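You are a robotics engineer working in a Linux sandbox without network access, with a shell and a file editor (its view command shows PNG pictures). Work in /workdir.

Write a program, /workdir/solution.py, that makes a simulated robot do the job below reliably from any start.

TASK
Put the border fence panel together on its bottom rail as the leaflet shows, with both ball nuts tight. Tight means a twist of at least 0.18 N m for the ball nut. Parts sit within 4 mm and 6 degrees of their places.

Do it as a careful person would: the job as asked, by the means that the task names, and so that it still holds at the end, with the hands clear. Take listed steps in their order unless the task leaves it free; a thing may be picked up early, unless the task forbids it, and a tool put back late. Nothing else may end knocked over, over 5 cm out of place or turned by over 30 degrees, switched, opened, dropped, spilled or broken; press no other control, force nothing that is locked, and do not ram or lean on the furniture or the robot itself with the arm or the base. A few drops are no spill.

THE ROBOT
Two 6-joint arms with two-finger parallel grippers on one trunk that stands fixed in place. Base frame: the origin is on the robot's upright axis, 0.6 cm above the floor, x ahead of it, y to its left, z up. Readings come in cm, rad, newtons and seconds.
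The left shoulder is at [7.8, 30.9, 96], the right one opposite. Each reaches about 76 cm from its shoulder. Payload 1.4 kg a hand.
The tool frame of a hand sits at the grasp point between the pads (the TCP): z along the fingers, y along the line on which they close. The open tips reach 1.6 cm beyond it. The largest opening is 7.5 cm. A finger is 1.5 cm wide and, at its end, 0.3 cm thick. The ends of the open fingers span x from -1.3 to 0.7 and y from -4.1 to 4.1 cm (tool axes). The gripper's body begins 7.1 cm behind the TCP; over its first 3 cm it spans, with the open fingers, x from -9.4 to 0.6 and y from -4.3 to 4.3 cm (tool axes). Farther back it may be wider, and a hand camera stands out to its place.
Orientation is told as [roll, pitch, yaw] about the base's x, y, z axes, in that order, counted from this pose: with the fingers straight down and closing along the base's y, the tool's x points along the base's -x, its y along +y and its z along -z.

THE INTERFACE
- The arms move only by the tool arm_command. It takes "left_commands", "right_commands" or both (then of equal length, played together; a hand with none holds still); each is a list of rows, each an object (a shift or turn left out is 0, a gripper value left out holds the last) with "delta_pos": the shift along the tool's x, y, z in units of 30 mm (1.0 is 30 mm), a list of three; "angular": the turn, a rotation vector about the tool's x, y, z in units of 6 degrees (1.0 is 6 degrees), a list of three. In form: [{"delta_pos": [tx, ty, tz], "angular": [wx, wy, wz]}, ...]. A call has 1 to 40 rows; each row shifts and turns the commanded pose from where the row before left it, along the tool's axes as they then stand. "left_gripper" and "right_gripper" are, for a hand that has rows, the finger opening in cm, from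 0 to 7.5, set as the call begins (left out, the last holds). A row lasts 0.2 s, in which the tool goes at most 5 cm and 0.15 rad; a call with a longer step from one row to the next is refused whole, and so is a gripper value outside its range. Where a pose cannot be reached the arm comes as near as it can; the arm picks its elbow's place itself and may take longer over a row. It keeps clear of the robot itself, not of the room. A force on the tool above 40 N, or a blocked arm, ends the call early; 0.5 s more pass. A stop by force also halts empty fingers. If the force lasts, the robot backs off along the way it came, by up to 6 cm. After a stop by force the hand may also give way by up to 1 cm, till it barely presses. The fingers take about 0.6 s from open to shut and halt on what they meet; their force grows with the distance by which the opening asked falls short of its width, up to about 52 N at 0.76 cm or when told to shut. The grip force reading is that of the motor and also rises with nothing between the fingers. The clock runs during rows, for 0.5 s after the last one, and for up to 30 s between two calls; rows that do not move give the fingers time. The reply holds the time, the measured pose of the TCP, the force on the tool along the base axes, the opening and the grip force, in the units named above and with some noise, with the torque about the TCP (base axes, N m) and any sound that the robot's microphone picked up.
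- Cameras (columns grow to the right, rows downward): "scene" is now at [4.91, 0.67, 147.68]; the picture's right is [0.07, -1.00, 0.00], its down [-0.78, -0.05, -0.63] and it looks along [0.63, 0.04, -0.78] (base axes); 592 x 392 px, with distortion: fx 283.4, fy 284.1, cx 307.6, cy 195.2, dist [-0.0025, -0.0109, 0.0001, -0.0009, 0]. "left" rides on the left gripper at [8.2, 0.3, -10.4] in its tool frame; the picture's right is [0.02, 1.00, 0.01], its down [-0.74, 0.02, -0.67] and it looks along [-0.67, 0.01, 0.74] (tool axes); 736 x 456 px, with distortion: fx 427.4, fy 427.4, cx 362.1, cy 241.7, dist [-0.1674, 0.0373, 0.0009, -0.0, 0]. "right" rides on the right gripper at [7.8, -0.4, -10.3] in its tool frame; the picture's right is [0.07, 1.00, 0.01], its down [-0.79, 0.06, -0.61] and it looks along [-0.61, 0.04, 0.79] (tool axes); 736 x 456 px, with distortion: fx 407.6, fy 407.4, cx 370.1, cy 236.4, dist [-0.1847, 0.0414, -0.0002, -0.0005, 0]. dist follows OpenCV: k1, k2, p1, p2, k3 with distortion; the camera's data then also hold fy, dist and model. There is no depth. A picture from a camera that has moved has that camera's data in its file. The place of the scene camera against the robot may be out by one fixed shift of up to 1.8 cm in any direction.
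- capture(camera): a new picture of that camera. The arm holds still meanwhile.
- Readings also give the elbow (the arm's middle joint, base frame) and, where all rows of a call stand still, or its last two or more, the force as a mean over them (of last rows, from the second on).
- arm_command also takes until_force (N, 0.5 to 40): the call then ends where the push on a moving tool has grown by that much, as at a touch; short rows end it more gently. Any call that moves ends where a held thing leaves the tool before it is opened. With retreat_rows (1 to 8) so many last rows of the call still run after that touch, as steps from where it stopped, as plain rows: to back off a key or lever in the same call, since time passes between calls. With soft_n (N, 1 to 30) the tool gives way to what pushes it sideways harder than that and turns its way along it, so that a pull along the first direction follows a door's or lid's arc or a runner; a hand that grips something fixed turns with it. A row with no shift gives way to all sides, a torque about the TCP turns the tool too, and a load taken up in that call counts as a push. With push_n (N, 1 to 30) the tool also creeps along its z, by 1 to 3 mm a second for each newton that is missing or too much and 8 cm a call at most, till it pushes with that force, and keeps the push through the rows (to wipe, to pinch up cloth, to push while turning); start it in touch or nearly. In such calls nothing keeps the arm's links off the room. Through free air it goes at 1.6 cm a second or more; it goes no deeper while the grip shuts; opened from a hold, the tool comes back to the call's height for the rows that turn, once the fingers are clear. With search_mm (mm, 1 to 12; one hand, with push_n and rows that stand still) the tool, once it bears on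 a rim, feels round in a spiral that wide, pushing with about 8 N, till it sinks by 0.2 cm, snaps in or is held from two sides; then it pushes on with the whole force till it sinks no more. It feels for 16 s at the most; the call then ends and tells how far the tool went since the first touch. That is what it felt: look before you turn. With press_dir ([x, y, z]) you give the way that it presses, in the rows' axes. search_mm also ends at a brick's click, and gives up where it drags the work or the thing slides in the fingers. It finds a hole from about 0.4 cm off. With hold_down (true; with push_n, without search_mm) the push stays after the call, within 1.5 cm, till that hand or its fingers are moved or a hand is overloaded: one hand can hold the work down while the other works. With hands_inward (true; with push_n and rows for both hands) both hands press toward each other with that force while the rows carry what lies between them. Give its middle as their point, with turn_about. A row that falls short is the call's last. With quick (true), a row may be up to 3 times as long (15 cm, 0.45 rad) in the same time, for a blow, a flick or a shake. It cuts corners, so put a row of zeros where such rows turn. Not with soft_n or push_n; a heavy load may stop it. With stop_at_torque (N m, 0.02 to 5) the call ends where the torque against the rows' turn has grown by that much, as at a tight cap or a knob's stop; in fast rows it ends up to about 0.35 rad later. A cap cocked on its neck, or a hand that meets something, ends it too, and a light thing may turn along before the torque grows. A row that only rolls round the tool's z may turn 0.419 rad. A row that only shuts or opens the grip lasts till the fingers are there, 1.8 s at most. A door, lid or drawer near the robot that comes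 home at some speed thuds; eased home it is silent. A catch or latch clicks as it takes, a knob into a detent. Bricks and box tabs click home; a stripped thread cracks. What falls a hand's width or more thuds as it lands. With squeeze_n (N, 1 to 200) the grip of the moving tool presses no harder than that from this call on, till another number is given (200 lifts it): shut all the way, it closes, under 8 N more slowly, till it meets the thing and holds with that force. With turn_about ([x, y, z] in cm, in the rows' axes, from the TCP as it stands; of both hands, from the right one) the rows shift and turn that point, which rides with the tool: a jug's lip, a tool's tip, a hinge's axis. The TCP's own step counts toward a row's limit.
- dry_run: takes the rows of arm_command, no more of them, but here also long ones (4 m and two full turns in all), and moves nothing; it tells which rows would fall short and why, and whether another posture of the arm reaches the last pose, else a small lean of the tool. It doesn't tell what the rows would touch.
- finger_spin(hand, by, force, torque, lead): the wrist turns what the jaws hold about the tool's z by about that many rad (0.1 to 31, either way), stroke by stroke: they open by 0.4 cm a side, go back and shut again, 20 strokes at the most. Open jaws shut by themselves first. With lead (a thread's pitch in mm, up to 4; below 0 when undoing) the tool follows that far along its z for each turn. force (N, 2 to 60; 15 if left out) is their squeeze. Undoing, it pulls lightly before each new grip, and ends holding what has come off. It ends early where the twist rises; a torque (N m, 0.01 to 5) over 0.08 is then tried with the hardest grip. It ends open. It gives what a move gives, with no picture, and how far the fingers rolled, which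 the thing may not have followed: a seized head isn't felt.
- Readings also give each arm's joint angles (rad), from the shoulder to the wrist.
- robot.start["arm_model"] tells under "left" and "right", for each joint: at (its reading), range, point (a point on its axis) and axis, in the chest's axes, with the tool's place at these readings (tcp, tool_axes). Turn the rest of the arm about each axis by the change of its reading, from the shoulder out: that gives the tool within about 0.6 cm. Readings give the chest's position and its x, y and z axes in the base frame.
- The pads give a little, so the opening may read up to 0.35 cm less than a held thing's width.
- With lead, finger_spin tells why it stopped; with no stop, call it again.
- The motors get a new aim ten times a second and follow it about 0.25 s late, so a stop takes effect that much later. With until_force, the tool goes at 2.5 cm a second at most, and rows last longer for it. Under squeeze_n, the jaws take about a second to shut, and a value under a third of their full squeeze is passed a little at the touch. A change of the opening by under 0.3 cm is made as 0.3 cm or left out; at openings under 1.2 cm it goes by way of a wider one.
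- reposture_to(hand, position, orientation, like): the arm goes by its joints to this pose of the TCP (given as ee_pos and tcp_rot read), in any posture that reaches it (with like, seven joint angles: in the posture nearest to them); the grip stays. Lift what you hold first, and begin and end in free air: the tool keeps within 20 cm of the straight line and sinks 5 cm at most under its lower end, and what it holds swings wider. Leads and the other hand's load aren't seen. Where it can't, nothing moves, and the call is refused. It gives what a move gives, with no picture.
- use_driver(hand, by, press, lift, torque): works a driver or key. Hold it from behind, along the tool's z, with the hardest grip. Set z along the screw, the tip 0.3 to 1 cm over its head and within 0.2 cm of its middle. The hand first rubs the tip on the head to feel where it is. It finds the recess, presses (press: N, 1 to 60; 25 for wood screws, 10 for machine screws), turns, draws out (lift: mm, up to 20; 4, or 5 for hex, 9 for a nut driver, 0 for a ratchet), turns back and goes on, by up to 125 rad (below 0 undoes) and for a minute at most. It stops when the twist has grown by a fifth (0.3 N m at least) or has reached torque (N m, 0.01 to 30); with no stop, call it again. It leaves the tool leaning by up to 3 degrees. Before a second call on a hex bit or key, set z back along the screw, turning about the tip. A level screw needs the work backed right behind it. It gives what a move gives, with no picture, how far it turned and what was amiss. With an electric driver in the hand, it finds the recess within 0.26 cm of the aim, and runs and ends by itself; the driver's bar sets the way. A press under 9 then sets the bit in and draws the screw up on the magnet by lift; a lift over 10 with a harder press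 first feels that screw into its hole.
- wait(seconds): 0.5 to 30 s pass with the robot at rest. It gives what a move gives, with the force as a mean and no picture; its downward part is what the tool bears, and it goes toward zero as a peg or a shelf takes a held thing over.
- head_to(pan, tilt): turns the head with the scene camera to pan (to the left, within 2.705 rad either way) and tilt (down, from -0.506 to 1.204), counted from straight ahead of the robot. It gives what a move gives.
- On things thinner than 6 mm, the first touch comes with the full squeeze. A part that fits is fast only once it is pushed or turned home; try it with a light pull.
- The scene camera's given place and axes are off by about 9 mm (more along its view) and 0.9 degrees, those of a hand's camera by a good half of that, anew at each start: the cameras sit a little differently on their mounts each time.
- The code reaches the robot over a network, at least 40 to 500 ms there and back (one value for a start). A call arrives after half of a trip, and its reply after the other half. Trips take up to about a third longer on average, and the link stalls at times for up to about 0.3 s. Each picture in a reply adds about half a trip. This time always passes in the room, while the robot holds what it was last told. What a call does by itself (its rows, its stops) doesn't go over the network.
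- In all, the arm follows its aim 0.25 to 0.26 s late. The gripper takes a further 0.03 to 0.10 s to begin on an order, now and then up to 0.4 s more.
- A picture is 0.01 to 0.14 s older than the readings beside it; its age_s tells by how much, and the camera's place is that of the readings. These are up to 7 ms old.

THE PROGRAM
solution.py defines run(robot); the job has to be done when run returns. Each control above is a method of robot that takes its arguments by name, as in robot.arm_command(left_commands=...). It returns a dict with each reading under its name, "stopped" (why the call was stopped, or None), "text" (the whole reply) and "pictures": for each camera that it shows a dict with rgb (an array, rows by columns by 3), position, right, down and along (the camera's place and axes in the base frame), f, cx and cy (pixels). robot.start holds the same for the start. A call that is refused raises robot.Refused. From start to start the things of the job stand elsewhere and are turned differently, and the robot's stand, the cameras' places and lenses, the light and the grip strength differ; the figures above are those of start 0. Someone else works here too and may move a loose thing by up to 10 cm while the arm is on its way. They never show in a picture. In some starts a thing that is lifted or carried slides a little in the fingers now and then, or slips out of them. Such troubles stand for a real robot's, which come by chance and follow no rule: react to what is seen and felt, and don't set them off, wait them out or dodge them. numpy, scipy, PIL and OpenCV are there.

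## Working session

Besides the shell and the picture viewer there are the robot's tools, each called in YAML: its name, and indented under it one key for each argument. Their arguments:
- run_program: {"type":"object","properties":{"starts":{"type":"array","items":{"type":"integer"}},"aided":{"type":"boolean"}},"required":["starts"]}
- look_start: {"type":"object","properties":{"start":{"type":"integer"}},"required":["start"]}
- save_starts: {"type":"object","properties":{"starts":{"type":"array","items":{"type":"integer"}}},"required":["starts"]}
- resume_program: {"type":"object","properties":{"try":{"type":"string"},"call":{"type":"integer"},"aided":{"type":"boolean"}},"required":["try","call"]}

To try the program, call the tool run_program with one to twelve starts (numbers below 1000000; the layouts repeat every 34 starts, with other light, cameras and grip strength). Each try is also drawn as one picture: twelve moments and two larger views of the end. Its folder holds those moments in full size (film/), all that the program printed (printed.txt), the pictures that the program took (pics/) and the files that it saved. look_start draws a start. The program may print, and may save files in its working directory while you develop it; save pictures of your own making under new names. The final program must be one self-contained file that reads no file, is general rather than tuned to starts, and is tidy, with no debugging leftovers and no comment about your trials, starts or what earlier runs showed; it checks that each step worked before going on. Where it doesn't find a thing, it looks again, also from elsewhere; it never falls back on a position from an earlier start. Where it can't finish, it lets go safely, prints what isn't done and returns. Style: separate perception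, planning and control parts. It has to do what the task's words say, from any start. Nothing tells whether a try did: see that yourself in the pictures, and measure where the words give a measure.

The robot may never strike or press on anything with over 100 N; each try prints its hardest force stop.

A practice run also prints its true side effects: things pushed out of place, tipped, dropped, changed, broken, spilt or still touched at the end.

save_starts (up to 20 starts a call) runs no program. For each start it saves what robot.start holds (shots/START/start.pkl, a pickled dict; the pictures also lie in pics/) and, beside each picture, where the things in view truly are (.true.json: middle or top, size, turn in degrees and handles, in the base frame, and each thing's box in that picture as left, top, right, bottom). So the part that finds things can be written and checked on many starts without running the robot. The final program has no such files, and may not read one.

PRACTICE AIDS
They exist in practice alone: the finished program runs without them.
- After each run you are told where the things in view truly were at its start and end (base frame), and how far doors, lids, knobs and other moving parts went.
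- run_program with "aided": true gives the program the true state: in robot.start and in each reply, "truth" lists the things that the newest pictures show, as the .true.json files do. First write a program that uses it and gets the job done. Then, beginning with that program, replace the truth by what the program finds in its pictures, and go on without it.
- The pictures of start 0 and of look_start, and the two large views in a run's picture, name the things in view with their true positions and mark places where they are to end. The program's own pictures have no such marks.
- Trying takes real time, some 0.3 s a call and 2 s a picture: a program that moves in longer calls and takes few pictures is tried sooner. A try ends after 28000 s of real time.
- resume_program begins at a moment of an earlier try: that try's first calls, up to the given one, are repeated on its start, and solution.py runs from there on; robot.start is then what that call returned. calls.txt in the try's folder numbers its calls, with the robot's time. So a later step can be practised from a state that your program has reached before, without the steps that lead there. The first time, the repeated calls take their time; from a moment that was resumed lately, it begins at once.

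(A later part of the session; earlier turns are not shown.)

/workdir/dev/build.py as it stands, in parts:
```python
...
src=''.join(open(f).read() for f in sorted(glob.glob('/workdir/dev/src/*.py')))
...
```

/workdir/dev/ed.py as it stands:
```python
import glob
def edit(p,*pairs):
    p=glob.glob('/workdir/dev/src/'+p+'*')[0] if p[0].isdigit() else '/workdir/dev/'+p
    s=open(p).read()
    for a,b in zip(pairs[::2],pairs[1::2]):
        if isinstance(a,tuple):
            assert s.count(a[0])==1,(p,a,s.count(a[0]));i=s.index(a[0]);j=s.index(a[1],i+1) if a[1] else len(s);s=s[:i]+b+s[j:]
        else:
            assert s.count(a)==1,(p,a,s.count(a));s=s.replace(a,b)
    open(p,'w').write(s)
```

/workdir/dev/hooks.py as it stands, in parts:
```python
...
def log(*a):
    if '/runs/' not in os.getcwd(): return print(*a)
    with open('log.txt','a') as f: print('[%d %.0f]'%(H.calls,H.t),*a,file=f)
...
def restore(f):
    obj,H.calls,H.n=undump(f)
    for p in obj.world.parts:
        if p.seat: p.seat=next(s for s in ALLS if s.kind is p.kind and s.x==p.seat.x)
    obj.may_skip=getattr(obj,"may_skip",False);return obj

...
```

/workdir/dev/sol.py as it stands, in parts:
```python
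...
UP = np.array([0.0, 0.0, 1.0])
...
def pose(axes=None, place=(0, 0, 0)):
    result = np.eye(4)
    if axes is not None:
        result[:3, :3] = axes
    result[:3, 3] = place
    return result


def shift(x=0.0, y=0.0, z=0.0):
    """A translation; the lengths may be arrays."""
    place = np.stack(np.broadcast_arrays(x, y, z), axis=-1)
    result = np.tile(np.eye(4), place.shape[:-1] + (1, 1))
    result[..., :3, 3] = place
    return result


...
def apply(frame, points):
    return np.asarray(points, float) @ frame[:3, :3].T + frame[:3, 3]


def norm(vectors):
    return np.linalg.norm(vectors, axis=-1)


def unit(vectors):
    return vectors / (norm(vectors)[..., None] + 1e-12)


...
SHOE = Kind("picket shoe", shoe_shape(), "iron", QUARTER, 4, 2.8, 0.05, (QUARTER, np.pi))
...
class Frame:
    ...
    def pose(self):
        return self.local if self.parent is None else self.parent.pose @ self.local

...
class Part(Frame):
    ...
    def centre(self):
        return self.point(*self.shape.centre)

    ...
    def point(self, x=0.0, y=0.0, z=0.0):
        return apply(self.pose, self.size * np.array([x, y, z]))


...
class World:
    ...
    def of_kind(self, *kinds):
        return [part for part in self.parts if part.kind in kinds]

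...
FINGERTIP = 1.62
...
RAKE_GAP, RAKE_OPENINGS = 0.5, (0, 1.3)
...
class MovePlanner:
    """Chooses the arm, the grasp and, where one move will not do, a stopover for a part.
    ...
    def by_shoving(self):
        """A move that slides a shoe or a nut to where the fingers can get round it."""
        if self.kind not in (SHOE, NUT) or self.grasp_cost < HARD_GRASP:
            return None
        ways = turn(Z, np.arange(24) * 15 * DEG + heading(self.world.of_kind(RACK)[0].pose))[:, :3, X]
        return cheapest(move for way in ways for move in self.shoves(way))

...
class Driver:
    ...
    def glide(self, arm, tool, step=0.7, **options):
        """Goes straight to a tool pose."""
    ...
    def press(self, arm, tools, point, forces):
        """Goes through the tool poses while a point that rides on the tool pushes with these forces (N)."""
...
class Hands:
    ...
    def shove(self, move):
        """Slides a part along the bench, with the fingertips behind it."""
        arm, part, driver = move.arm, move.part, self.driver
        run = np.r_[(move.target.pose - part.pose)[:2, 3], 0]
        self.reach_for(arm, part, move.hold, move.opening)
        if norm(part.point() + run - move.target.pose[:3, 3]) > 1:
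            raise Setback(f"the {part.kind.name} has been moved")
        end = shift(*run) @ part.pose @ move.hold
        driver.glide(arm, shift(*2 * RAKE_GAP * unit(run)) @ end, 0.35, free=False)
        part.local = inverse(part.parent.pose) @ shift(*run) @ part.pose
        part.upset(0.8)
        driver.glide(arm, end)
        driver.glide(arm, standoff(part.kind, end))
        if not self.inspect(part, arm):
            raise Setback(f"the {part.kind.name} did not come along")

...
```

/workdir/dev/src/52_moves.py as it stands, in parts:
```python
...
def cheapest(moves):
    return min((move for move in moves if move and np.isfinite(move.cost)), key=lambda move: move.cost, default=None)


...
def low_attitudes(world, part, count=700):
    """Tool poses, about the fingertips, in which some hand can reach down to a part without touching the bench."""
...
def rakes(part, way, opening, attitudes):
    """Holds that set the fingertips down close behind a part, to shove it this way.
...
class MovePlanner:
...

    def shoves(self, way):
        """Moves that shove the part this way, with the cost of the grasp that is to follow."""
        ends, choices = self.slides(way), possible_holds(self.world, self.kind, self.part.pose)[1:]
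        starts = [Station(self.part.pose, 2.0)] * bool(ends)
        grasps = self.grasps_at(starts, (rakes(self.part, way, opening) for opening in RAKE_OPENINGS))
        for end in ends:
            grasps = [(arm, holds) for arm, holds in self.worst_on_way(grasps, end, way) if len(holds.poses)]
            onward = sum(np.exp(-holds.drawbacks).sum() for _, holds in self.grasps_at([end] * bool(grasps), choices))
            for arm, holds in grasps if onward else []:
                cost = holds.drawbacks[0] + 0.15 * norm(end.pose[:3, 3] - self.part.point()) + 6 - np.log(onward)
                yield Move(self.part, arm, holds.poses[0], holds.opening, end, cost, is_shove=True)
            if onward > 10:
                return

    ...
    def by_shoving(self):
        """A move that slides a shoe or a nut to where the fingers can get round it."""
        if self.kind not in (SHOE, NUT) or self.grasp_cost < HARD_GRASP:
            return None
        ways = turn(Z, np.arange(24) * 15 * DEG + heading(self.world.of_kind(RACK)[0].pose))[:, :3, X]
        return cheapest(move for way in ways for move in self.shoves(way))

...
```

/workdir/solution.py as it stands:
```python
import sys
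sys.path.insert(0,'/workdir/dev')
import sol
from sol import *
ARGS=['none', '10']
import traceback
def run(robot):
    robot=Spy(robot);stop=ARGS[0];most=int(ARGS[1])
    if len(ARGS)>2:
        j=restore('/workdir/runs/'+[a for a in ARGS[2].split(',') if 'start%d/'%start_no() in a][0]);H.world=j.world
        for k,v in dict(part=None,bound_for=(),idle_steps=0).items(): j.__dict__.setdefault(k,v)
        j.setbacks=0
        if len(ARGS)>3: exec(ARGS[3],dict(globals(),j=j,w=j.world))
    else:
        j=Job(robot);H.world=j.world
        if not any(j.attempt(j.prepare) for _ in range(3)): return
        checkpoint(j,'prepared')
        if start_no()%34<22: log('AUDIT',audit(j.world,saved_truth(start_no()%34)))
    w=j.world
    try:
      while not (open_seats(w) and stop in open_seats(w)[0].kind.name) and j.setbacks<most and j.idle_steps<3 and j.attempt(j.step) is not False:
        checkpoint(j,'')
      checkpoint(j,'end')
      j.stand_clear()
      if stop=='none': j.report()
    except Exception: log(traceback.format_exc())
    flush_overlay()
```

```bash
cd /workdir/dev; cat build.py e7.py h5.py h9.py; cat hooks.py | head -150
```

```text
import glob,sys,os
src=''.join(open(f).read() for f in sorted(glob.glob('/workdir/dev/src/*.py')))
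open('/workdir/dev/sol.py','w').write(src+"\nexec(open('/workdir/dev/hooks.py').read())\n")
if len(sys.argv)>1:
    if sys.argv[1]=='final': open('/workdir/solution.py','w').write(src)
    else: open('/workdir/solution.py','w').write("import sys\nsys.path.insert(0,'/workdir/dev')\nimport sol\nfrom sol import *\nARGS=%r\n"%sys.argv[2:]+open('/workdir/dev/'+sys.argv[1]).read())
import traceback
def run(robot):
    robot=Spy(robot);stop=ARGS[0];most=int(ARGS[1])
    if len(ARGS)>2:
        j=restore('/workdir/runs/'+[a for a in ARGS[2].split(',') if 'start%d/'%start_no() in a][0]);H.world=j.world
        for k,v in dict(part=None,bound_for=(),idle_steps=0).items(): j.__dict__.setdefault(k,v)
        j.setbacks=0
        if len(ARGS)>3: exec(ARGS[3],dict(globals(),j=j,w=j.world))
    else:
        j=Job(robot);H.world=j.world
        if not any(j.attempt(j.prepare) for _ in range(3)): return
        checkpoint(j,'prepared')
        if start_no()%34<22: log('AUDIT',audit(j.world,saved_truth(start_no()%34)))
    w=j.world
    try:
      while not (open_seats(w) and stop in open_seats(w)[0].kind.name) and j.setbacks<most and j.idle_steps<3 and j.attempt(j.step) is not False:
        checkpoint(j,'')
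      checkpoint(j,'end')
      j.stand_clear()
      if stop=='none': j.report()
    except Exception: log(traceback.format_exc())
    flush_overlay()
# offline run of the whole plan: h5.py moved(0/1) starts..
from sol import *
import sys
mv=int(sys.argv[1])
for st in map(int,sys.argv[2:]):
    w=world_of(st);rnd=np.random.default_rng(st+100*mv);t0=time.time()
    for a in w.arms.values(): a.joints=a.command=parked(a)
    for k in range(200*bool(mv)):
        an=rnd.uniform(0,6.28);T=shift(*rnd.uniform(4,10)*np.r_[np.cos(an),np.sin(an)])@w.rail.pose@turn(Z,rnd.uniform(-.2,.2))
        sp=apply(T,np.r_[ring(0,2,6.5,x=14),ring(0,2,6.5,x=-14),np.outer(np.linspace(-15,15,9),(1,0,0))])
        if w.inside_boards(sp).max()<0 and min(norm((sp-p.centre)[:,:2]).min() for p in w.parts if p.is_loose)>3: w.rail.local=inverse(w.table.pose)@T;break
    while len(w.of_kind(NUT))<2:
        c=np.r_[rnd.uniform(25,75),rnd.uniform(-65,20),0];c[2]=w.support(c)
        if w.inside_bench(c)>2 and abs(w.inside_boards(c))>1.8 and norm(c[:2]-(6,-30))<66 and Room(w,None,(),False).gaps((c+3*UP)[None],0,1)[0]>2.95 and min(norm((c-p.centre)[:2]) for p in w.parts)>5 and apply(inverse(w.rail.pose),c)[1]<18:
            Part(w,NUT,shift(*c)@turn(Z,rnd.uniform(0,6.28))@NUT.resting(NUT.leans[0],w.size),w.table).certainty=SURE
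    out=[];skip=False
    for k in range(50):
        if not open_seats(w): break
        m=next_move(w,False) or next_move(w,False)
        if not m:
            kind=ready_steps(w)[0][0].kind;m=next_move(w,True)
            if not skip or not m: out.append('%s %s%s'%('SKIP' if m else 'NONE',kind.name,[p.centre[:2].round() for p in w.of_kind(kind) if not p.seat]));skip=True
            if not m: break
        p=m.part;p.setbacks+=.25*(not m.target.seat)
        if not m.target.seat or m.cost>3: out.append('%s%s %s %.1f %s->%s'%('DRAG '*m.is_shove,p.kind.name.split()[-1],m.arm.name[0],m.cost,p.centre[:2].astype(int),'seat' if m.target.seat else m.target.pose[:2,3].astype(int)))
        p.seat=m.target.seat;p.local=inverse(p.parent.pose)@(w.on_rail(p.seat.x,p.seat.z) if p.seat else m.target.pose)
    print(st,w.rail.centre[:2].astype(int),'%.0fs'%(time.time()-t0),' | '.join(o for o in out if not(o.startswith('nut') and float(o.split()[2])<5))[:600],flush=True)
from sol import *
import sys,sol;sol.HARD_GRASP=0
for st in map(int,sys.argv[1:]):
    w=world_of(st)
    for p in w.of_kind(SHOE):
        if MovePlanner(w,p).grasp_cost>2.5:
          for wo in ((),w.of_kind(POST)):
            t=time.time();pl=MovePlanner(w,p,wo);t1=time.time();m=pl.by_shoving()
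            print(st,p.centre[:2].round(),len(wo),'grasp %.1f'%pl.grasp_cost,'%.1fs %.1fs'%(t1-t,time.time()-t1),m and '%s cost %.1f open %.1f run %s z %s y %s tip %s'%(m.arm.name,m.cost,m.opening,(m.target.pose-p.pose)[:2,3].round(),(p.pose@m.hold)[:3,2],(p.pose@m.hold)[:3,1],apply(p.pose@m.hold,(0,0,1.62))-p.point()),flush=True)
# dev hooks: logging, overlays, checkpoints. Exec'd inside the solution's namespace.
import pickle,time,os,copy
np.set_printoptions(precision=2,suppress=True,linewidth=200)
exec(open('/workdir/dev/draw.py').read());exec(open('/workdir/dev/lay.py').read())
class H: calls=0;t=0;n=0;truth=[];labels={};world=None;shot=None;verbose=False;t0=time.time();pic=None;cam=None;reply=None
def log(*a):
    if '/runs/' not in os.getcwd(): return print(*a)
    with open('log.txt','a') as f: print('[%d %.0f]'%(H.calls,H.t),*a,file=f)
ALLK={k.name:k for k in list(globals().values()) if isinstance(k,Kind)}
ALLS=[s for st in LEAFLET_STEPS for s in st]
class Pk(pickle.Pickler):
    def persistent_id(s,o):
        if isinstance(o,Kind): return o.name
        if isinstance(o,Spy): return '@robot'
        if isinstance(o,Seat): return ALLS.index(o)
        if isinstance(o,Picture): return ('@pic',o.meta)
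class Upk(pickle.Unpickler):
    def persistent_load(s,i):
        if isinstance(i,int): return ALLS[i]
        if isinstance(i,tuple): m=dict(i[1]);m['rgb']=np.zeros(m['shape'],np.uint8);return Picture(m)
        return getattr(H,'robot',None) if i=='@robot' else ALLK[i]
def dump(o,f):
    with open(f,'wb') as h: Pk(h).dump(o)
def migrate(w):
    for a in w.arms.values():
        if len(a.errors)==5:
            at=a.slot.start+24;C=np.insert(np.insert(w.covariance,[at]*6,0,0),[at]*6,0,1);C[at:at+6,at:at+6]=np.eye(6)*.03**2;w.covariance=C;a.errors=np.insert(a.errors,4,0,0)
            for m in w.members:
                if m.slot.start>a.slot.start: m.slot=slice(m.slot.start+6,m.slot.stop+6)
            a.slot=slice(a.slot.start,a.slot.stop+6)
def undump(f):
    o=Upk(open(f,'rb')).load();w=o.get('world') if isinstance(o,dict) else getattr(o[0],'world',None) if isinstance(o,tuple) else None
    if w: migrate(w)
    return o
_pi=Picture.__init__
def _pinit(s,shot): _pi(s,shot);s.meta={k:v for k,v in shot.items() if k!='rgb'};s.meta['shape']=shot['rgb'].shape
Picture.__init__=_pinit
def flush_overlay():
    if H.pic is not None and H.world is not None:
        im=overlay(H.world,H.pic,H.cam,labels=H.labels,zoom=1 if H.pic.rgb.shape[1]>700 else 2)
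        cv2.imwrite('p%03d_%d%s.jpg'%(H.n-1,H.calls,H.name[0]),im,[1,92])
        inn=''
        if H.name!='scene' and H.world.rail and getattr(H,'rel',None) is not None: inn='d%.2f/%.2f'%(norm((inverse(H.world.rail.pose)@H.world.arms[H.name].pose)[:3,3]-H.rel[0]),H.rel[1])
        log('pic',H.n-1,H.name,inn,' '.join('%s%s:%s'%('' if v[0] else '!',k.kind.name.replace('picket ','').replace('bud ','').replace('ball ','').replace('end ','')[:2] if hasattr(k,'kind') else 'hand',v[1]) for k,v in H.labels.items() if k in H.world.members))
    H.pic=None;H.labels={}
class Spy:
    def __init__(s,r): s.r=r;s.start=r.start;s.Refused=r.Refused;H.robot=s;H.truth=r.start.get('truth') or []
    def __getattr__(s,name):
        def f(**kw):
            flush_overlay();H.calls+=1
            try: r=getattr(s.r,name)(**kw)
            except s.Refused as e: log('REFUSED',e);raise
            H.t=r.get('time',H.t);H.reply=r
            if r.get('truth'): H.truth=r['truth']
            if name=='capture':
                sh=r['pictures'][kw['camera']];H.name=kw['camera'];os.makedirs('raw',exist_ok=True);H.rel=None
                if H.name!='scene' and H.world and H.world.rail: a=H.world.arms[H.name];H.rel=(inverse(H.world.rail.pose)@a.pose)[:3,3],np.trace(H.world.doubt(a,H.world.rail,a.pose[:3,3]))**.5
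                dump(dict(meta={k:v for k,v in sh.items() if k!='rgb'},png=cv2.imencode('.jpg',sh['rgb'],[1,97,cv2.IMWRITE_JPEG_SAMPLING_FACTOR,cv2.IMWRITE_JPEG_SAMPLING_FACTOR_444])[1],world=H.world,truth=H.truth,cam=kw['camera']),'raw/%03d.pkl'%H.n);H.n+=1
            else:
                extra=[l for l in r['text'].split('head pan')[-1].split('\n')[1:] if l.strip() and not l.strip().startswith(('truth','stops so'))]
                extra+=[l for l in r['text'].split('\n') if 'out of reach' in l]
                if r.get('stopped') or extra: log('!!',name,r.get('stopped'),' | '.join(extra)[:400])
            return r
        return f
_m=World.match
def _match(s,picture,camera,thing,*a,**k):
    f=_m(s,picture,camera,thing,*a,**k);H.pic,H.cam,H.world=picture,camera,s
    if f: H.labels[thing]=(False,'%.2f/%.0f'%(f.support,f.surprise));f.thing=thing
    return f
World.match=_match
_a=World.accept
def _accept(s,f): _a(s,f);H.labels[f.thing]=(True,'%.2f/%.0f'%(f.support,f.surprise))
World.accept=_accept
_s=Driver.settle
def _settle(s,arm,tool,point,tol,*a,**k):
    c=H.calls;rid=apply(inverse(arm.pose),point);e0=apply(tool,rid)-point;r=_s(s,arm,tool,point,tol,*a,**k)
    log('   settle',H.calls-c,'%.2f'%r,e0,'->',apply(tool,rid)-apply(arm.pose,rid),'F',arm.force);return r
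Driver.settle=_settle
_p=Driver.play
def _play(s,arm,*a,**k):
    r=_p(s,arm,*a,**k)
    with open('joints.txt','a') as f: print(H.calls,'%.1f'%H.t,arm.name,arm.load.kind.name.replace(' ','_') if arm.load else '-',arm.opening,*['%.4f'%x for x in np.r_[arm.joints,arm.command-arm.joints,s.trails[arm].ways,arm.force,arm.moment]],file=f)
    return r
Driver.play=_play
def true_of(part):
    c=[t for t in H.truth if t['name']==part.kind.name]
    return min(c,key=lambda t:norm(np.array(t['centre'])-part.centre),default=None)
def rel_truth(part):
    t,r=true_of(part),true_of(part.world.rail)
    if not t or not r: return 'no truth'
    yaw=wrap(r['yaw']*DEG+QUARTER,np.pi)-QUARTER;R=shift(*r['centre'][:2],r['foot_top_z'][0])@turn(Z,yaw);k=r['size'][0]/32
    return 'true %s yaw %.0f tilt %s | believed %s yaw %.1f lean %.1f'%(apply(inverse(R),t['centre'])/k,wrap(t['yaw']*DEG-yaw,QUARTER)/DEG,t['tilt'],apply(inverse(part.world.rail.pose),part.centre)/part.world.size,wrap(heading(part.pose)-heading(part.world.rail.pose),QUARTER)/DEG,lean(part.pose)/DEG)
def checkpoint(obj,tag):
    flush_overlay();dump((obj,H.calls,H.n),'ck_%d.pkl'%H.calls);log('CHECKPOINT',tag,'real %.0fs'%(time.time()-H.t0))
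def restore(f):
    obj,H.calls,H.n=undump(f)
    for p in obj.world.parts:
        if p.seat: p.seat=next(s for s in ALLS if s.kind is p.kind and s.x==p.seat.x)
    obj.may_skip=getattr(obj,"may_skip",False);return obj

def audit(w,tr):
    r=[t for t in tr if t['name']=='bottom rail'][0];yaw=wrap(r['yaw']*DEG+QUARTER,np.pi)-QUARTER
    T=shift(*r['centre'][:2],r['foot_top_z'][0])@turn(Z,yaw)@inverse(w.rail.pose);out=[];used=set();worst=0
    for t in tr:
        p=min(w.of_kind(BOTTOM_RAIL,*LOOSE_KINDS),key=lambda p:norm(apply(T,p.centre)-t['centre']));dd=norm(apply(T,p.centre)-t['centre'])
        if dd>2: out.append('MISS %s %s'%(t['name'],np.round(t['centre'][:2])));continue
        used.add(p);worst=max(worst,dd);dy=wrap(heading(T@p.pose)-t['yaw']*DEG,p.kind.period)/DEG
        if p.kind.name!=t['name']: out.append('%s as %s'%(t['name'],p.kind.name+'?'*(2-p.certainty)))
        elif abs(lean(p.pose)/DEG-t['tilt'])>6 or abs(dy)>8 or p.certainty<2: out.append('%s%s lean %.0f/%s dyaw %.0f'%(t['name'],'?'*(2-p.certainty),lean(p.pose)/DEG,t['tilt'],dy))
    out+=['+%s%s%s %.0f'%(p.kind.name.split()[-1],'?'*(2-p.certainty),p.centre[:2].round(),lean(p.pose)/DEG) for p in w.parts if p not in used and p.kind not in FIXTURES]
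    return 'k %.3f/%.3f worst %.1f; '%(w.size,r['size'][0]/32,worst)+'; '.join(out)
def start_no(): return int(os.getcwd().split('start')[-1].split('_')[0])
```

```bash
cd /workdir/dev; python3 - <<'E'
from ed import edit
edit('52',
"    def shoves(self, way):", "    def shoves(self, way, attitudes):",
"(rakes(self.part, way, opening) for opening in RAKE_OPENINGS)", "(rakes(self.part, way, opening, attitudes) for opening in RAKE_OPENINGS)",
"        return cheapest(move for way in ways for move in self.shoves(way))",
"        attitudes = low_attitudes(self.world, self.part)\n        return cheapest(move for way in ways if len(attitudes) for move in self.shoves(way, attitudes))")
edit('70',
"        driver.glide(arm, shift(*2 * RAKE_GAP * unit(run)) @ end, 0.35, free=False)\n",
"        reaches = np.arange(-norm(run), 2 * RAKE_GAP + 0.3, 0.35)\n"
"        tools = shift(*np.outer(unit(run), np.r_[reaches[0], reaches]) - 0.3 * UP[:, None]) @ end\n"
"        driver.press(arm, tools, apply(arm.pose, (0, 0, FINGERTIP)), -1.5 * UP)\n")
E
python3 build.py; export OMP_NUM_THREADS=1; (timeout 550 python3 h9.py 11 1 21 13 > /tmp/h9a.txt 2>&1 &) ; timeout 550 python3 h5.py 0 13 19 2 14; cat /tmp/h9a.txt
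```

```text
13 [39 -2] 27s shoe l 2.6 [46 20]->[23 57] | shoe l 6.0 [21 38]->[27 55]
19 [48 18] 55s shoe l 4.3 [47 55]->seat | finial r 4.1 [ 74 -21]->[36 11]
2 [ 48 -15] 16s shoe r 3.8 [ 72 -11]->seat
14 [54  6] 25s shoe l 5.4 [46 46]->[37 20] | rail r 4.5 [ 50 -17]->[39 11]
11 [52. 21.] 0 grasp 2.5 0.1s 1.9s left cost 9.8 open 0.0 run [-9. -0.] z [ 0.57  0.08 -0.82] y [0.6  0.64 0.48] tip [ 2.97 -0.29  1.07]
11 [52. 21.] 2 grasp 0.1 0.1s 2.4s left cost 4.3 open 0.0 run [-3. -1.] z [ 0.56 -0.27 -0.78] y [0.83 0.14 0.55] tip [2.6  0.62 0.81]
11 [78. 32.] 0 grasp inf 1.0s 2.3s None
11 [78. 32.] 2 grasp inf 1.1s 2.2s None
1 [42. 40.] 0 grasp inf 1.7s 1.2s None
1 [42. 40.] 2 grasp 5.2 1.8s 1.8s left cost 8.2 open 0.0 run [  1. -15.] z [ 0.36  0.42 -0.83] y [-0.92  0.01 -0.39] tip [0.04 2.82 0.8 ]
21 [52. 21.] 0 grasp inf 1.5s 1.6s None
21 [52. 21.] 2 grasp 4.4 1.6s 2.6s left cost 6.7 open 0.0 run [-1.  6.] z [ 0.59 -0.49 -0.64] y [0.78 0.55 0.3 ] tip [ 0.79 -2.83  1.33]
13 [22. 39.] 0 grasp 3.8 1.6s 3.3s left cost 9.3 open 1.3 run [-2.  3.] z [-0.28 -0.3  -0.91] y [-0.95 -0.03  0.31] tip [ 0.95 -2.56  1.37]
13 [22. 39.] 2 grasp 3.4 1.4s 3.8s left cost 7.5 open 0.0 run [-2.  3.] z [-0.25 -0.01 -0.97] y [-0.95 -0.18  0.25] tip [ 0.97 -2.47  0.83]
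```

```bash
cd /workdir/dev; ls ../runs/042_start11/*.pkl | xargs -n1 basename | tr '\n' ' '; grep -E "MOVE|SETBACK" ../runs/042_start11/log.txt | cut -c1-200; cat h7.py; cat h2.py
```

```text
ck_115.pkl ck_127.pkl ck_140.pkl ck_152.pkl ck_165.pkl ck_172.pkl ck_178.pkl ck_193.pkl ck_213.pkl ck_238.pkl ck_271.pkl ck_283.pkl ck_304.pkl ck_319.pkl ck_334.pkl ck_346.pkl ck_363.pkl ck_379.pkl ck_391.pkl ck_397.pkl ck_403.pkl ck_88.pkl ck_99.pkl [89 246] MOVE picket shoe left [39.58 25.41 74.81] cost 0.0 hold [-0.   -0.61  1.84] tilt 28 open 4.2 -8.4
[99 266] MOVE picket shoe left [39.28 25.45 78.05] cost 0.0 hold [ 0.01 -0.57  1.84] tilt 28 open 3.7 -8.4
[116 288] MOVE picket shoe left [47.05 39.86 74.83] cost 0.2 hold [-0.   -0.94  1.65] tilt 46 open 4.2 -2.8
[127 308] MOVE picket shoe left [47.01 39.93 78.17] cost 0.0 hold [ 0.01 -0.85  1.53] tilt 46 open 3.7 -2.8
[141 339] MOVE picket shoe left [52.47 20.65 74.78] cost 2.9 hold [0.9  0.24 1.65] tilt 46 open 4.4 2.8
[152 354] MOVE picket shoe left [52.15 20.64 78.05] cost 0.0 hold [ 0.83 -0.01  1.56] tilt 47 open 3.7 2.8
[179 420] MOVE plain picket left [54.4  36.66 83.12] cost 0.1 hold [-0.   -0.26 13.42] tilt 40 open 2.7 -8.4
[193 444] MOVE plain picket left [54.67 36.36 88.39] cost 0.0 hold [ 0.   -0.48 13.5 ] tilt 38 open 2.3 -8.4
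[223 504] MOVE twisted picket left [57.16 32.7  84.09] cost 0.0 hold [-0.   -0.26 16.04] tilt 40 open 2.7 -2.8
[238 528] MOVE twisted picket left [56.91 32.59 88.83] cost 0.0 hold [-0.   -0.36 16.04] tilt 41 open 2.3 -2.8
[272 583] MOVE twisted picket left [54.9  27.12 84.07] cost 0.1 hold [ 0.32 -0.   15.97] tilt 52 open 2.7 2.8
[283 604] MOVE twisted picket left [54.87 27.03 89.15] cost 0.1 hold [ 0.32 -0.   16.06] tilt 53 open 2.3 2.8
[305 644] MOVE end post left [48.22 33.37 82.48] cost 0.0 hold [ 0.   -0.29 12.45] tilt 46 open 3.5 -14.0
[319 672] MOVE end post left [48.2  33.35 87.54] cost 0.0 hold [-0.   -0.6  12.37] tilt 46 open 3.0 -14.0
[335 695] MOVE end post left [48.52 25.88 82.5 ] cost 0.3 hold [-0.   -0.36 10.01] tilt 64 open 3.5 14.0
[346 718] MOVE end post left [48.62 25.89 87.44] cost 0.3 hold [ 0.   -0.29 10.09] tilt 65 open 3.0 14.0
[364 754] MOVE SHOVE picket shoe left [77.86 32.17 73.95] cost 14.4 hold [-0.99  2.6   2.48] tilt 66 open 1.3 [69.08 34.17 73.16]
[379 794] SETBACK the picket shoe did not come along
# best ease of reachable holds for shoes without grasps
from sol import *
import sys
def why(w,p,without=(),n=3):
    out=[]
    for arm in w.arms.values():
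        room=Room(w,arm,[p,*without],partner=False)
        for k,h in enumerate(possible_holds(w,p.kind,p.pose)):
            T=p.pose@h.poses;q=arm.solve(np.stack([T,standoff(p.kind,T),shift(z=3.5)@T],1));jr=arm.joint_room(q).min(1)
            for i in np.flatnonzero(jr>0):
                e=room.ease(q[i],h.opening);kk=e.argmin()
                c,r=arm.spheres(q[i,kk],h.opening);d=(room.box_distances(c)-r)/room.cares
                want=np.minimum(.4+.08*norm(c-arm.links(q[i,kk])[6,:3,3])-.04*h.opening,2);b,s=np.unravel_index((d/want)[:,2:].argmin(),d[:,2:].shape)
                out.append((e.min(),'%s set%d key%d jr %.2f z %s y %s box%d %s sph %s'%(arm.name[0],k,kk,jr[i],T[i,:3,2].round(1),T[i,:2,1].round(1),b,(2*room.halves[b,:,0]).round(),apply(inverse(arm.links(q[i,kk])[6]),c[s+2]).round(1))))
    for e,t in sorted(out,reverse=True)[:n]: print('   %.2f'%e,t)
    print('  ',len(out),'reachable')
if __name__=='__main__':
  for st in map(int,sys.argv[1:]):
    w=world_of(st)
    for p in w.of_kind(SHOE):
        if not MovePlanner(w,p).grasps: print(st,p.centre);why(w,p,w.of_kind(POST))
from sol import *
import sys
j=restore('/workdir/runs/'+sys.argv[1]);w=j.world
seats=ready_steps(w)[0]
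for p in w.of_kind(seats[0].kind):
  if p.seat: continue
  pl=MovePlanner(w,p);print(p.kind.name,p.centre,p.certainty,p.setbacks,'lean',lean(p.pose)/DEG,'axis',p.pose[:3,2],[(a.name,len(h.poses),h.drawbacks[0]) for a,h in pl.grasps])
  for s in seats:
    t=s.stations(w);print(s.x,'direct',pl.best_move(pl.grasps,t))
    so,cr=pl.stopovers(0);print(len(so))
    on=pl.grasps_at(t,possible_holds(w,p.kind,so[0].pose)[:1]);print('onward',[(a.name,len(h.poses),h.drawbacks[0],np.unique((np.arccos(-h.poses[:,2,2])/DEG).round())) for a,h in on])
    print('rough',np.isfinite(pl.rough_costs(pl.grasps,so)).sum(),np.isfinite(pl.rough_costs(on,so)).sum())
    print(pl.by_stopover(t))
```

```bash
cd /workdir; ls shots/11/pics; python3 - <<'E'
import cv2
im=cv2.imread('/workdir/shots/11/pics/000_scene.png');cv2.imwrite('/workdir/tmp/a.png',cv2.resize(im,None,fx=2.2,fy=2.2,interpolation=cv2.INTER_CUBIC))
E
```

```text
000_left.json
000_left.png
000_left.true.json
000_right.json
000_right.png
000_right.true.json
000_scene.json
000_scene.png
000_scene.true.json
```

View /workdir/tmp/a.png

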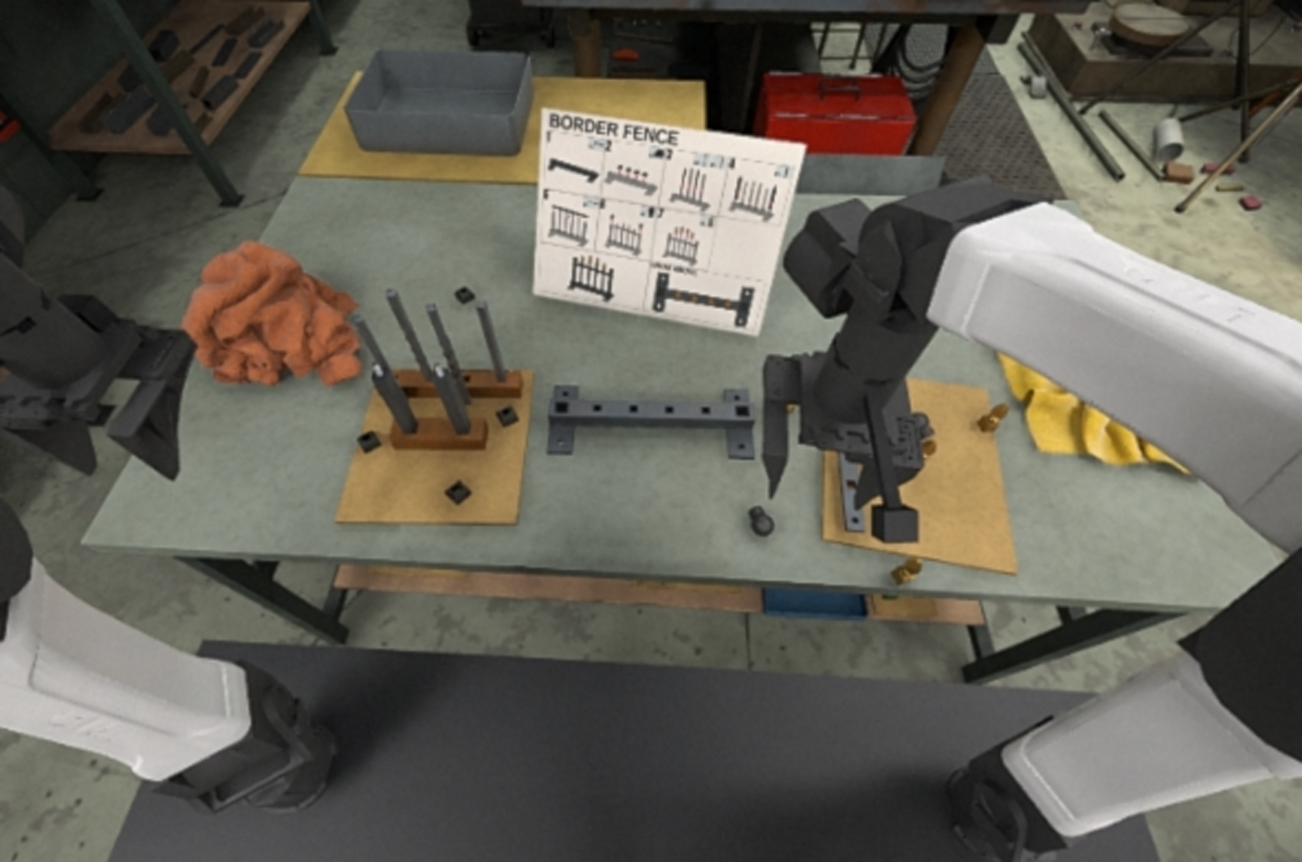

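```bash
cd /workdir/dev; export OMP_NUM_THREADS=1; cat > h10.py <<'E'
from sol import *
import sys
for ck in sys.argv[1:]:
    j=restore('/workdir/runs/'+ck);w=j.world
    for p in w.of_kind(SHOE):
        if not p.seat:
          for k in range(3):
            t=time.time();pl=MovePlanner(w,p);m=pl.by_shoving()
            print(ck,p.centre[:2].round(1),p.certainty,'grasp %.1f'%pl.grasp_cost,'%.1fs'%(time.time()-t),m and '%s cost %.1f open %.1f run %s z %s y %s tip %s'%(m.arm.name,m.cost,m.opening,(m.target.pose-p.pose)[:2,3].round(),(p.pose@m.hold)[:3,2],(p.pose@m.hold)[:3,1],apply(p.pose@m.hold,(0,0,1.62))-p.point()),flush=True)
E
python3 h10.py 042_start11/ck_304.pkl 042_start11/ck_363.pkl 042_start11/ck_379.pkl; ./R 042_start11 364 403 xxx 200
```

```text
042_start11/ck_304.pkl [77.9 32.2] 2 grasp inf 8.8s None
042_start11/ck_304.pkl [77.9 32.2] 2 grasp inf 9.2s None
042_start11/ck_304.pkl [77.9 32.2] 2 grasp inf 8.8s left cost 19.3 open 1.3 run [-6. 10.] z [ 0.73 -0.36 -0.58] y [ 0.56 -0.17  0.81] tip [ 2.2  -2.69  1.68]
042_start11/ck_363.pkl [77.9 32.2] 2 grasp inf 11.7s left cost 11.6 open 1.3 run [-9. -3.] z [ 0.87 -0.14 -0.48] y [0.5  0.11 0.86] tip [3.6  1.17 1.74]
042_start11/ck_363.pkl [77.9 32.2] 2 grasp inf 11.3s left cost 12.0 open 0.0 run [-9. -3.] z [ 0.8  -0.31 -0.51] y [0.55 0.05 0.83] tip [2.92 0.76 1.26]
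042_start11/ck_363.pkl [77.9 32.2] 2 grasp inf 11.5s left cost 11.3 open 0.0 run [-9. -3.] z [ 0.82 -0.26 -0.5 ] y [0.54 0.09 0.84] tip [3.18 0.42 1.22]
042_start11/ck_379.pkl [77.2 32.2] 1 grasp inf 12.4s left cost 11.5 open 1.3 run [-9. -3.] z [ 0.85 -0.17 -0.5 ] y [0.52 0.1  0.85] tip [3.97 0.98 1.59]
042_start11/ck_379.pkl [77.2 32.2] 1 grasp inf 12.5s left cost 12.3 open 0.0 run [-9. -3.] z [ 0.82 -0.23 -0.53] y [0.56 0.08 0.82] tip [3.41 0.53 1.09]
042_start11/ck_379.pkl [77.2 32.2] 1 grasp inf 12.7s left cost 11.2 open 1.3 run [-9. -3.] z [ 0.81 -0.22 -0.54] y [0.57 0.13 0.81] tip [3.42 0.89 1.68]
[364 754] MOVE SHOVE picket shoe left [77.86 32.17 73.95] cost 14.4 hold [-0.99  2.6   2.48] tilt 66 open 1.3 [69.08 34.17 73.16]
[364 754] pic 89 scene  !ba:0.77/5 !bo:0.94/0 !pu:0.79/4 !fi:0.89/0 !nu:0.98/0 !pl:0.92/1 !fi:0.76/0 !sh:0.88/0 !fi:0.84/0
[368 776] pic 90 left d0.09/0.31 sh:0.84/4
[369 777]    settle 1 1.01 [ 0.3  -0.26  0.41] -> [-0.11  0.05 -0.22] F [ 4.4  0.4 -0.1]
[374 783]    settle 4 3.85 [0.1  0.19 0.03] -> [-0.17 -0.06 -0.41] F [-8.1  0.4  2.8]
[379 794] SETBACK the picket shoe did not come along
[379 794] pic 91 left d0.01/0.29 sh:1.00/3
[379 794] CHECKPOINT  real 1154s
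[380 794] pic 92 scene  !bo:0.89/2 !ba:0.82/1 !bo:0.93/0 !pu:0.81/7 !fi:0.89/0 !nu:0.96/0 !pl:0.83/1 !fi:0.79/0 !fi:0.93/0 !nu:0.93/0 !fi:0.84/0 !sh:0.88/0 !nu:0.63/0
[383 812] pic 93 scene  !bo:0.89/3 !ba:0.77/2 !bo:0.92/0 !pu:0.79/6 !fi:0.87/0 !nu:0.96/0 !pl:0.91/1 !fi:0.76/0 !fi:0.94/0 !nu:0.95/0 !fi:0.84/0 !sh:0.91/0 !sh:0.63/1
[386 819] pic 94 left d0.07/0.26 bo:0.95/1 ba:0.80/13 po:0.79/4 pl:1.00/5 sh:0.86/3
[388 830] pic 95 scene  !bo:0.90/3 !ba:0.76/3 !bo:0.90/0 !pu:0.80/5 !fi:0.87/0 !nu:0.95/0 !pl:0.86/1 !fi:0.76/0 !fi:0.94/0 !nu:0.95/0 !fi:0.85/0 !sh:0.89/1
[391 838] pic 96 left d0.05/0.19 sh:0.82/1
[391 838] CHECKPOINT  real 1199s
[392 838] pic 97 scene  !bo:0.90/2 !ba:0.83/2 !bo:0.90/0 !pu:0.81/5 !fi:0.86/0 !nu:0.96/0 !pl:0.81/1 !fi:0.73/0 !fi:0.94/0 !nu:0.94/0 !fi:0.84/0 !sh:0.86/1
[394 850] pic 98 scene  !bo:0.90/3 !ba:0.78/4 !bo:0.93/0 !pu:0.76/3 !fi:0.89/0 !nu:0.95/0 !pl:0.91/1 !fi:0.73/0 !fi:0.94/0 !nu:0.96/0 !fi:0.84/0 !sh:0.90/1
[397 857] pic 99 left d0.03/0.19 sh:0.88/1
[397 857] CHECKPOINT  real 1221s
[398 857] pic 100 scene  !bo:0.91/2 !ba:0.77/2 !bo:0.92/0 !pu:0.79/5 !fi:0.89/0 !nu:0.96/0 !pl:0.75/1 !fi:0.73/0 !fi:0.94/0 !nu:0.94/0 !fi:0.84/0 !sh:0.88/1
[400 869] pic 101 scene  !bo:0.90/3 !ba:0.76/4 !bo:0.91/0 !pu:0.78/4 !fi:0.91/0 !nu:0.96/0 !pl:0.92/1 !fi:0.76/0 !fi:0.94/0 !nu:0.95/0 !fi:0.84/0 !sh:0.91/1
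[403 876] pic 102 left d0.03/0.18 sh:0.92/1
[403 876] CHECKPOINT  real 1243s
[403 876] CHECKPOINT end real 1243s
```

```bash
cd /workdir/dev; python3 - <<'E'
from ed import edit
edit('build.py',"open('/workdir/solution.py','w').write(src)\n","open('/workdir/solution.py','w').write(''.join(l for l in src.splitlines(True) if not l.lstrip().startswith('log(')))\n")
E
python3 build.py e7.py top 6 042_start11/ck_363.pkl
```

```text
(no output)
```

resume_program:
  try: "042_start11"
  call: 363
  aided: true

```text
start 11: the program ran to its end; ended at 1432 s after 462 calls; force stops 0; side effects: none; picture: runs/043_start11/film.png
truly, at the start (base frame, cm): bottom rail middle [53.3, -0.5, 74.8], turned -88.0 degrees; picket shoe middle [52.3, 20.7, 74.8], turned -146.0 degrees; plain picket middle [54.1, 36.8, 83.1], turned 115.0 degrees; bud finial middle [54.5, -49.3, 76.8], turned 9.0 degrees; picket shoe middle [39.4, 25.4, 74.8], turned 52.0 degrees; twisted picket middle [56.9, 32.8, 84.0], turned -174.0 degrees; bud finial middle [31.3, -32.9, 75.9], turned 24.0 degrees; picket shoe middle [46.8, 39.9, 74.8], turned 39.0 degrees; twisted picket middle [54.7, 27.2, 84.0], turned 110.0 degrees; bud finial middle [47.9, -38.1, 76.8], turned 55.0 degrees; picket shoe middle [77.7, 32.4, 73.9], turned -47.0 degrees; plain picket middle [57.4, 21.9, 83.1], turned -93.0 degrees; bud finial middle [56.7, -20.9, 75.9], turned 119.0 degrees; end post middle [48.0, 33.4, 82.4], turned 93.0 degrees; end post middle [48.3, 25.9, 82.4], turned -178.0 degrees; punched top rail middle [50.6, -28.2, 75.5], turned 177.0 degrees
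truly, at the end (base frame, cm): bottom rail middle [53.3, -0.5, 74.8], turned -88.0 degrees; picket shoe middle [53.4, -3.2, 77.3], turned -178.0 degrees; plain picket middle [53.1, 7.3, 83.4], turned -179.0 degrees; bud finial middle [54.5, -49.3, 76.8], turned 9.0 degrees; picket shoe middle [53.1, 7.3, 77.3], turned 92.0 degrees; twisted picket middle [53.3, 2.1, 84.3], turned -178.0 degrees; bud finial middle [31.3, -32.9, 75.9], turned 24.0 degrees; picket shoe middle [53.3, 2.1, 77.3], turned 92.0 degrees; twisted picket middle [53.4, -3.1, 84.3], turned 91.0 degrees; bud finial middle [47.9, -38.1, 76.8], turned 55.0 degrees; picket shoe middle [33.7, 58.9, 73.9], turned 121.0 degrees; plain picket middle [57.4, 21.9, 83.1], turned -93.0 degrees; bud finial middle [56.7, -20.9, 75.9], turned 119.0 degrees; end post middle [53.0, 12.6, 82.7], turned 92.0 degrees; end post middle [53.7, -13.7, 82.7], turned -178.0 degrees; punched top rail middle [50.6, -28.2, 75.5], turned 177.0 degrees
```

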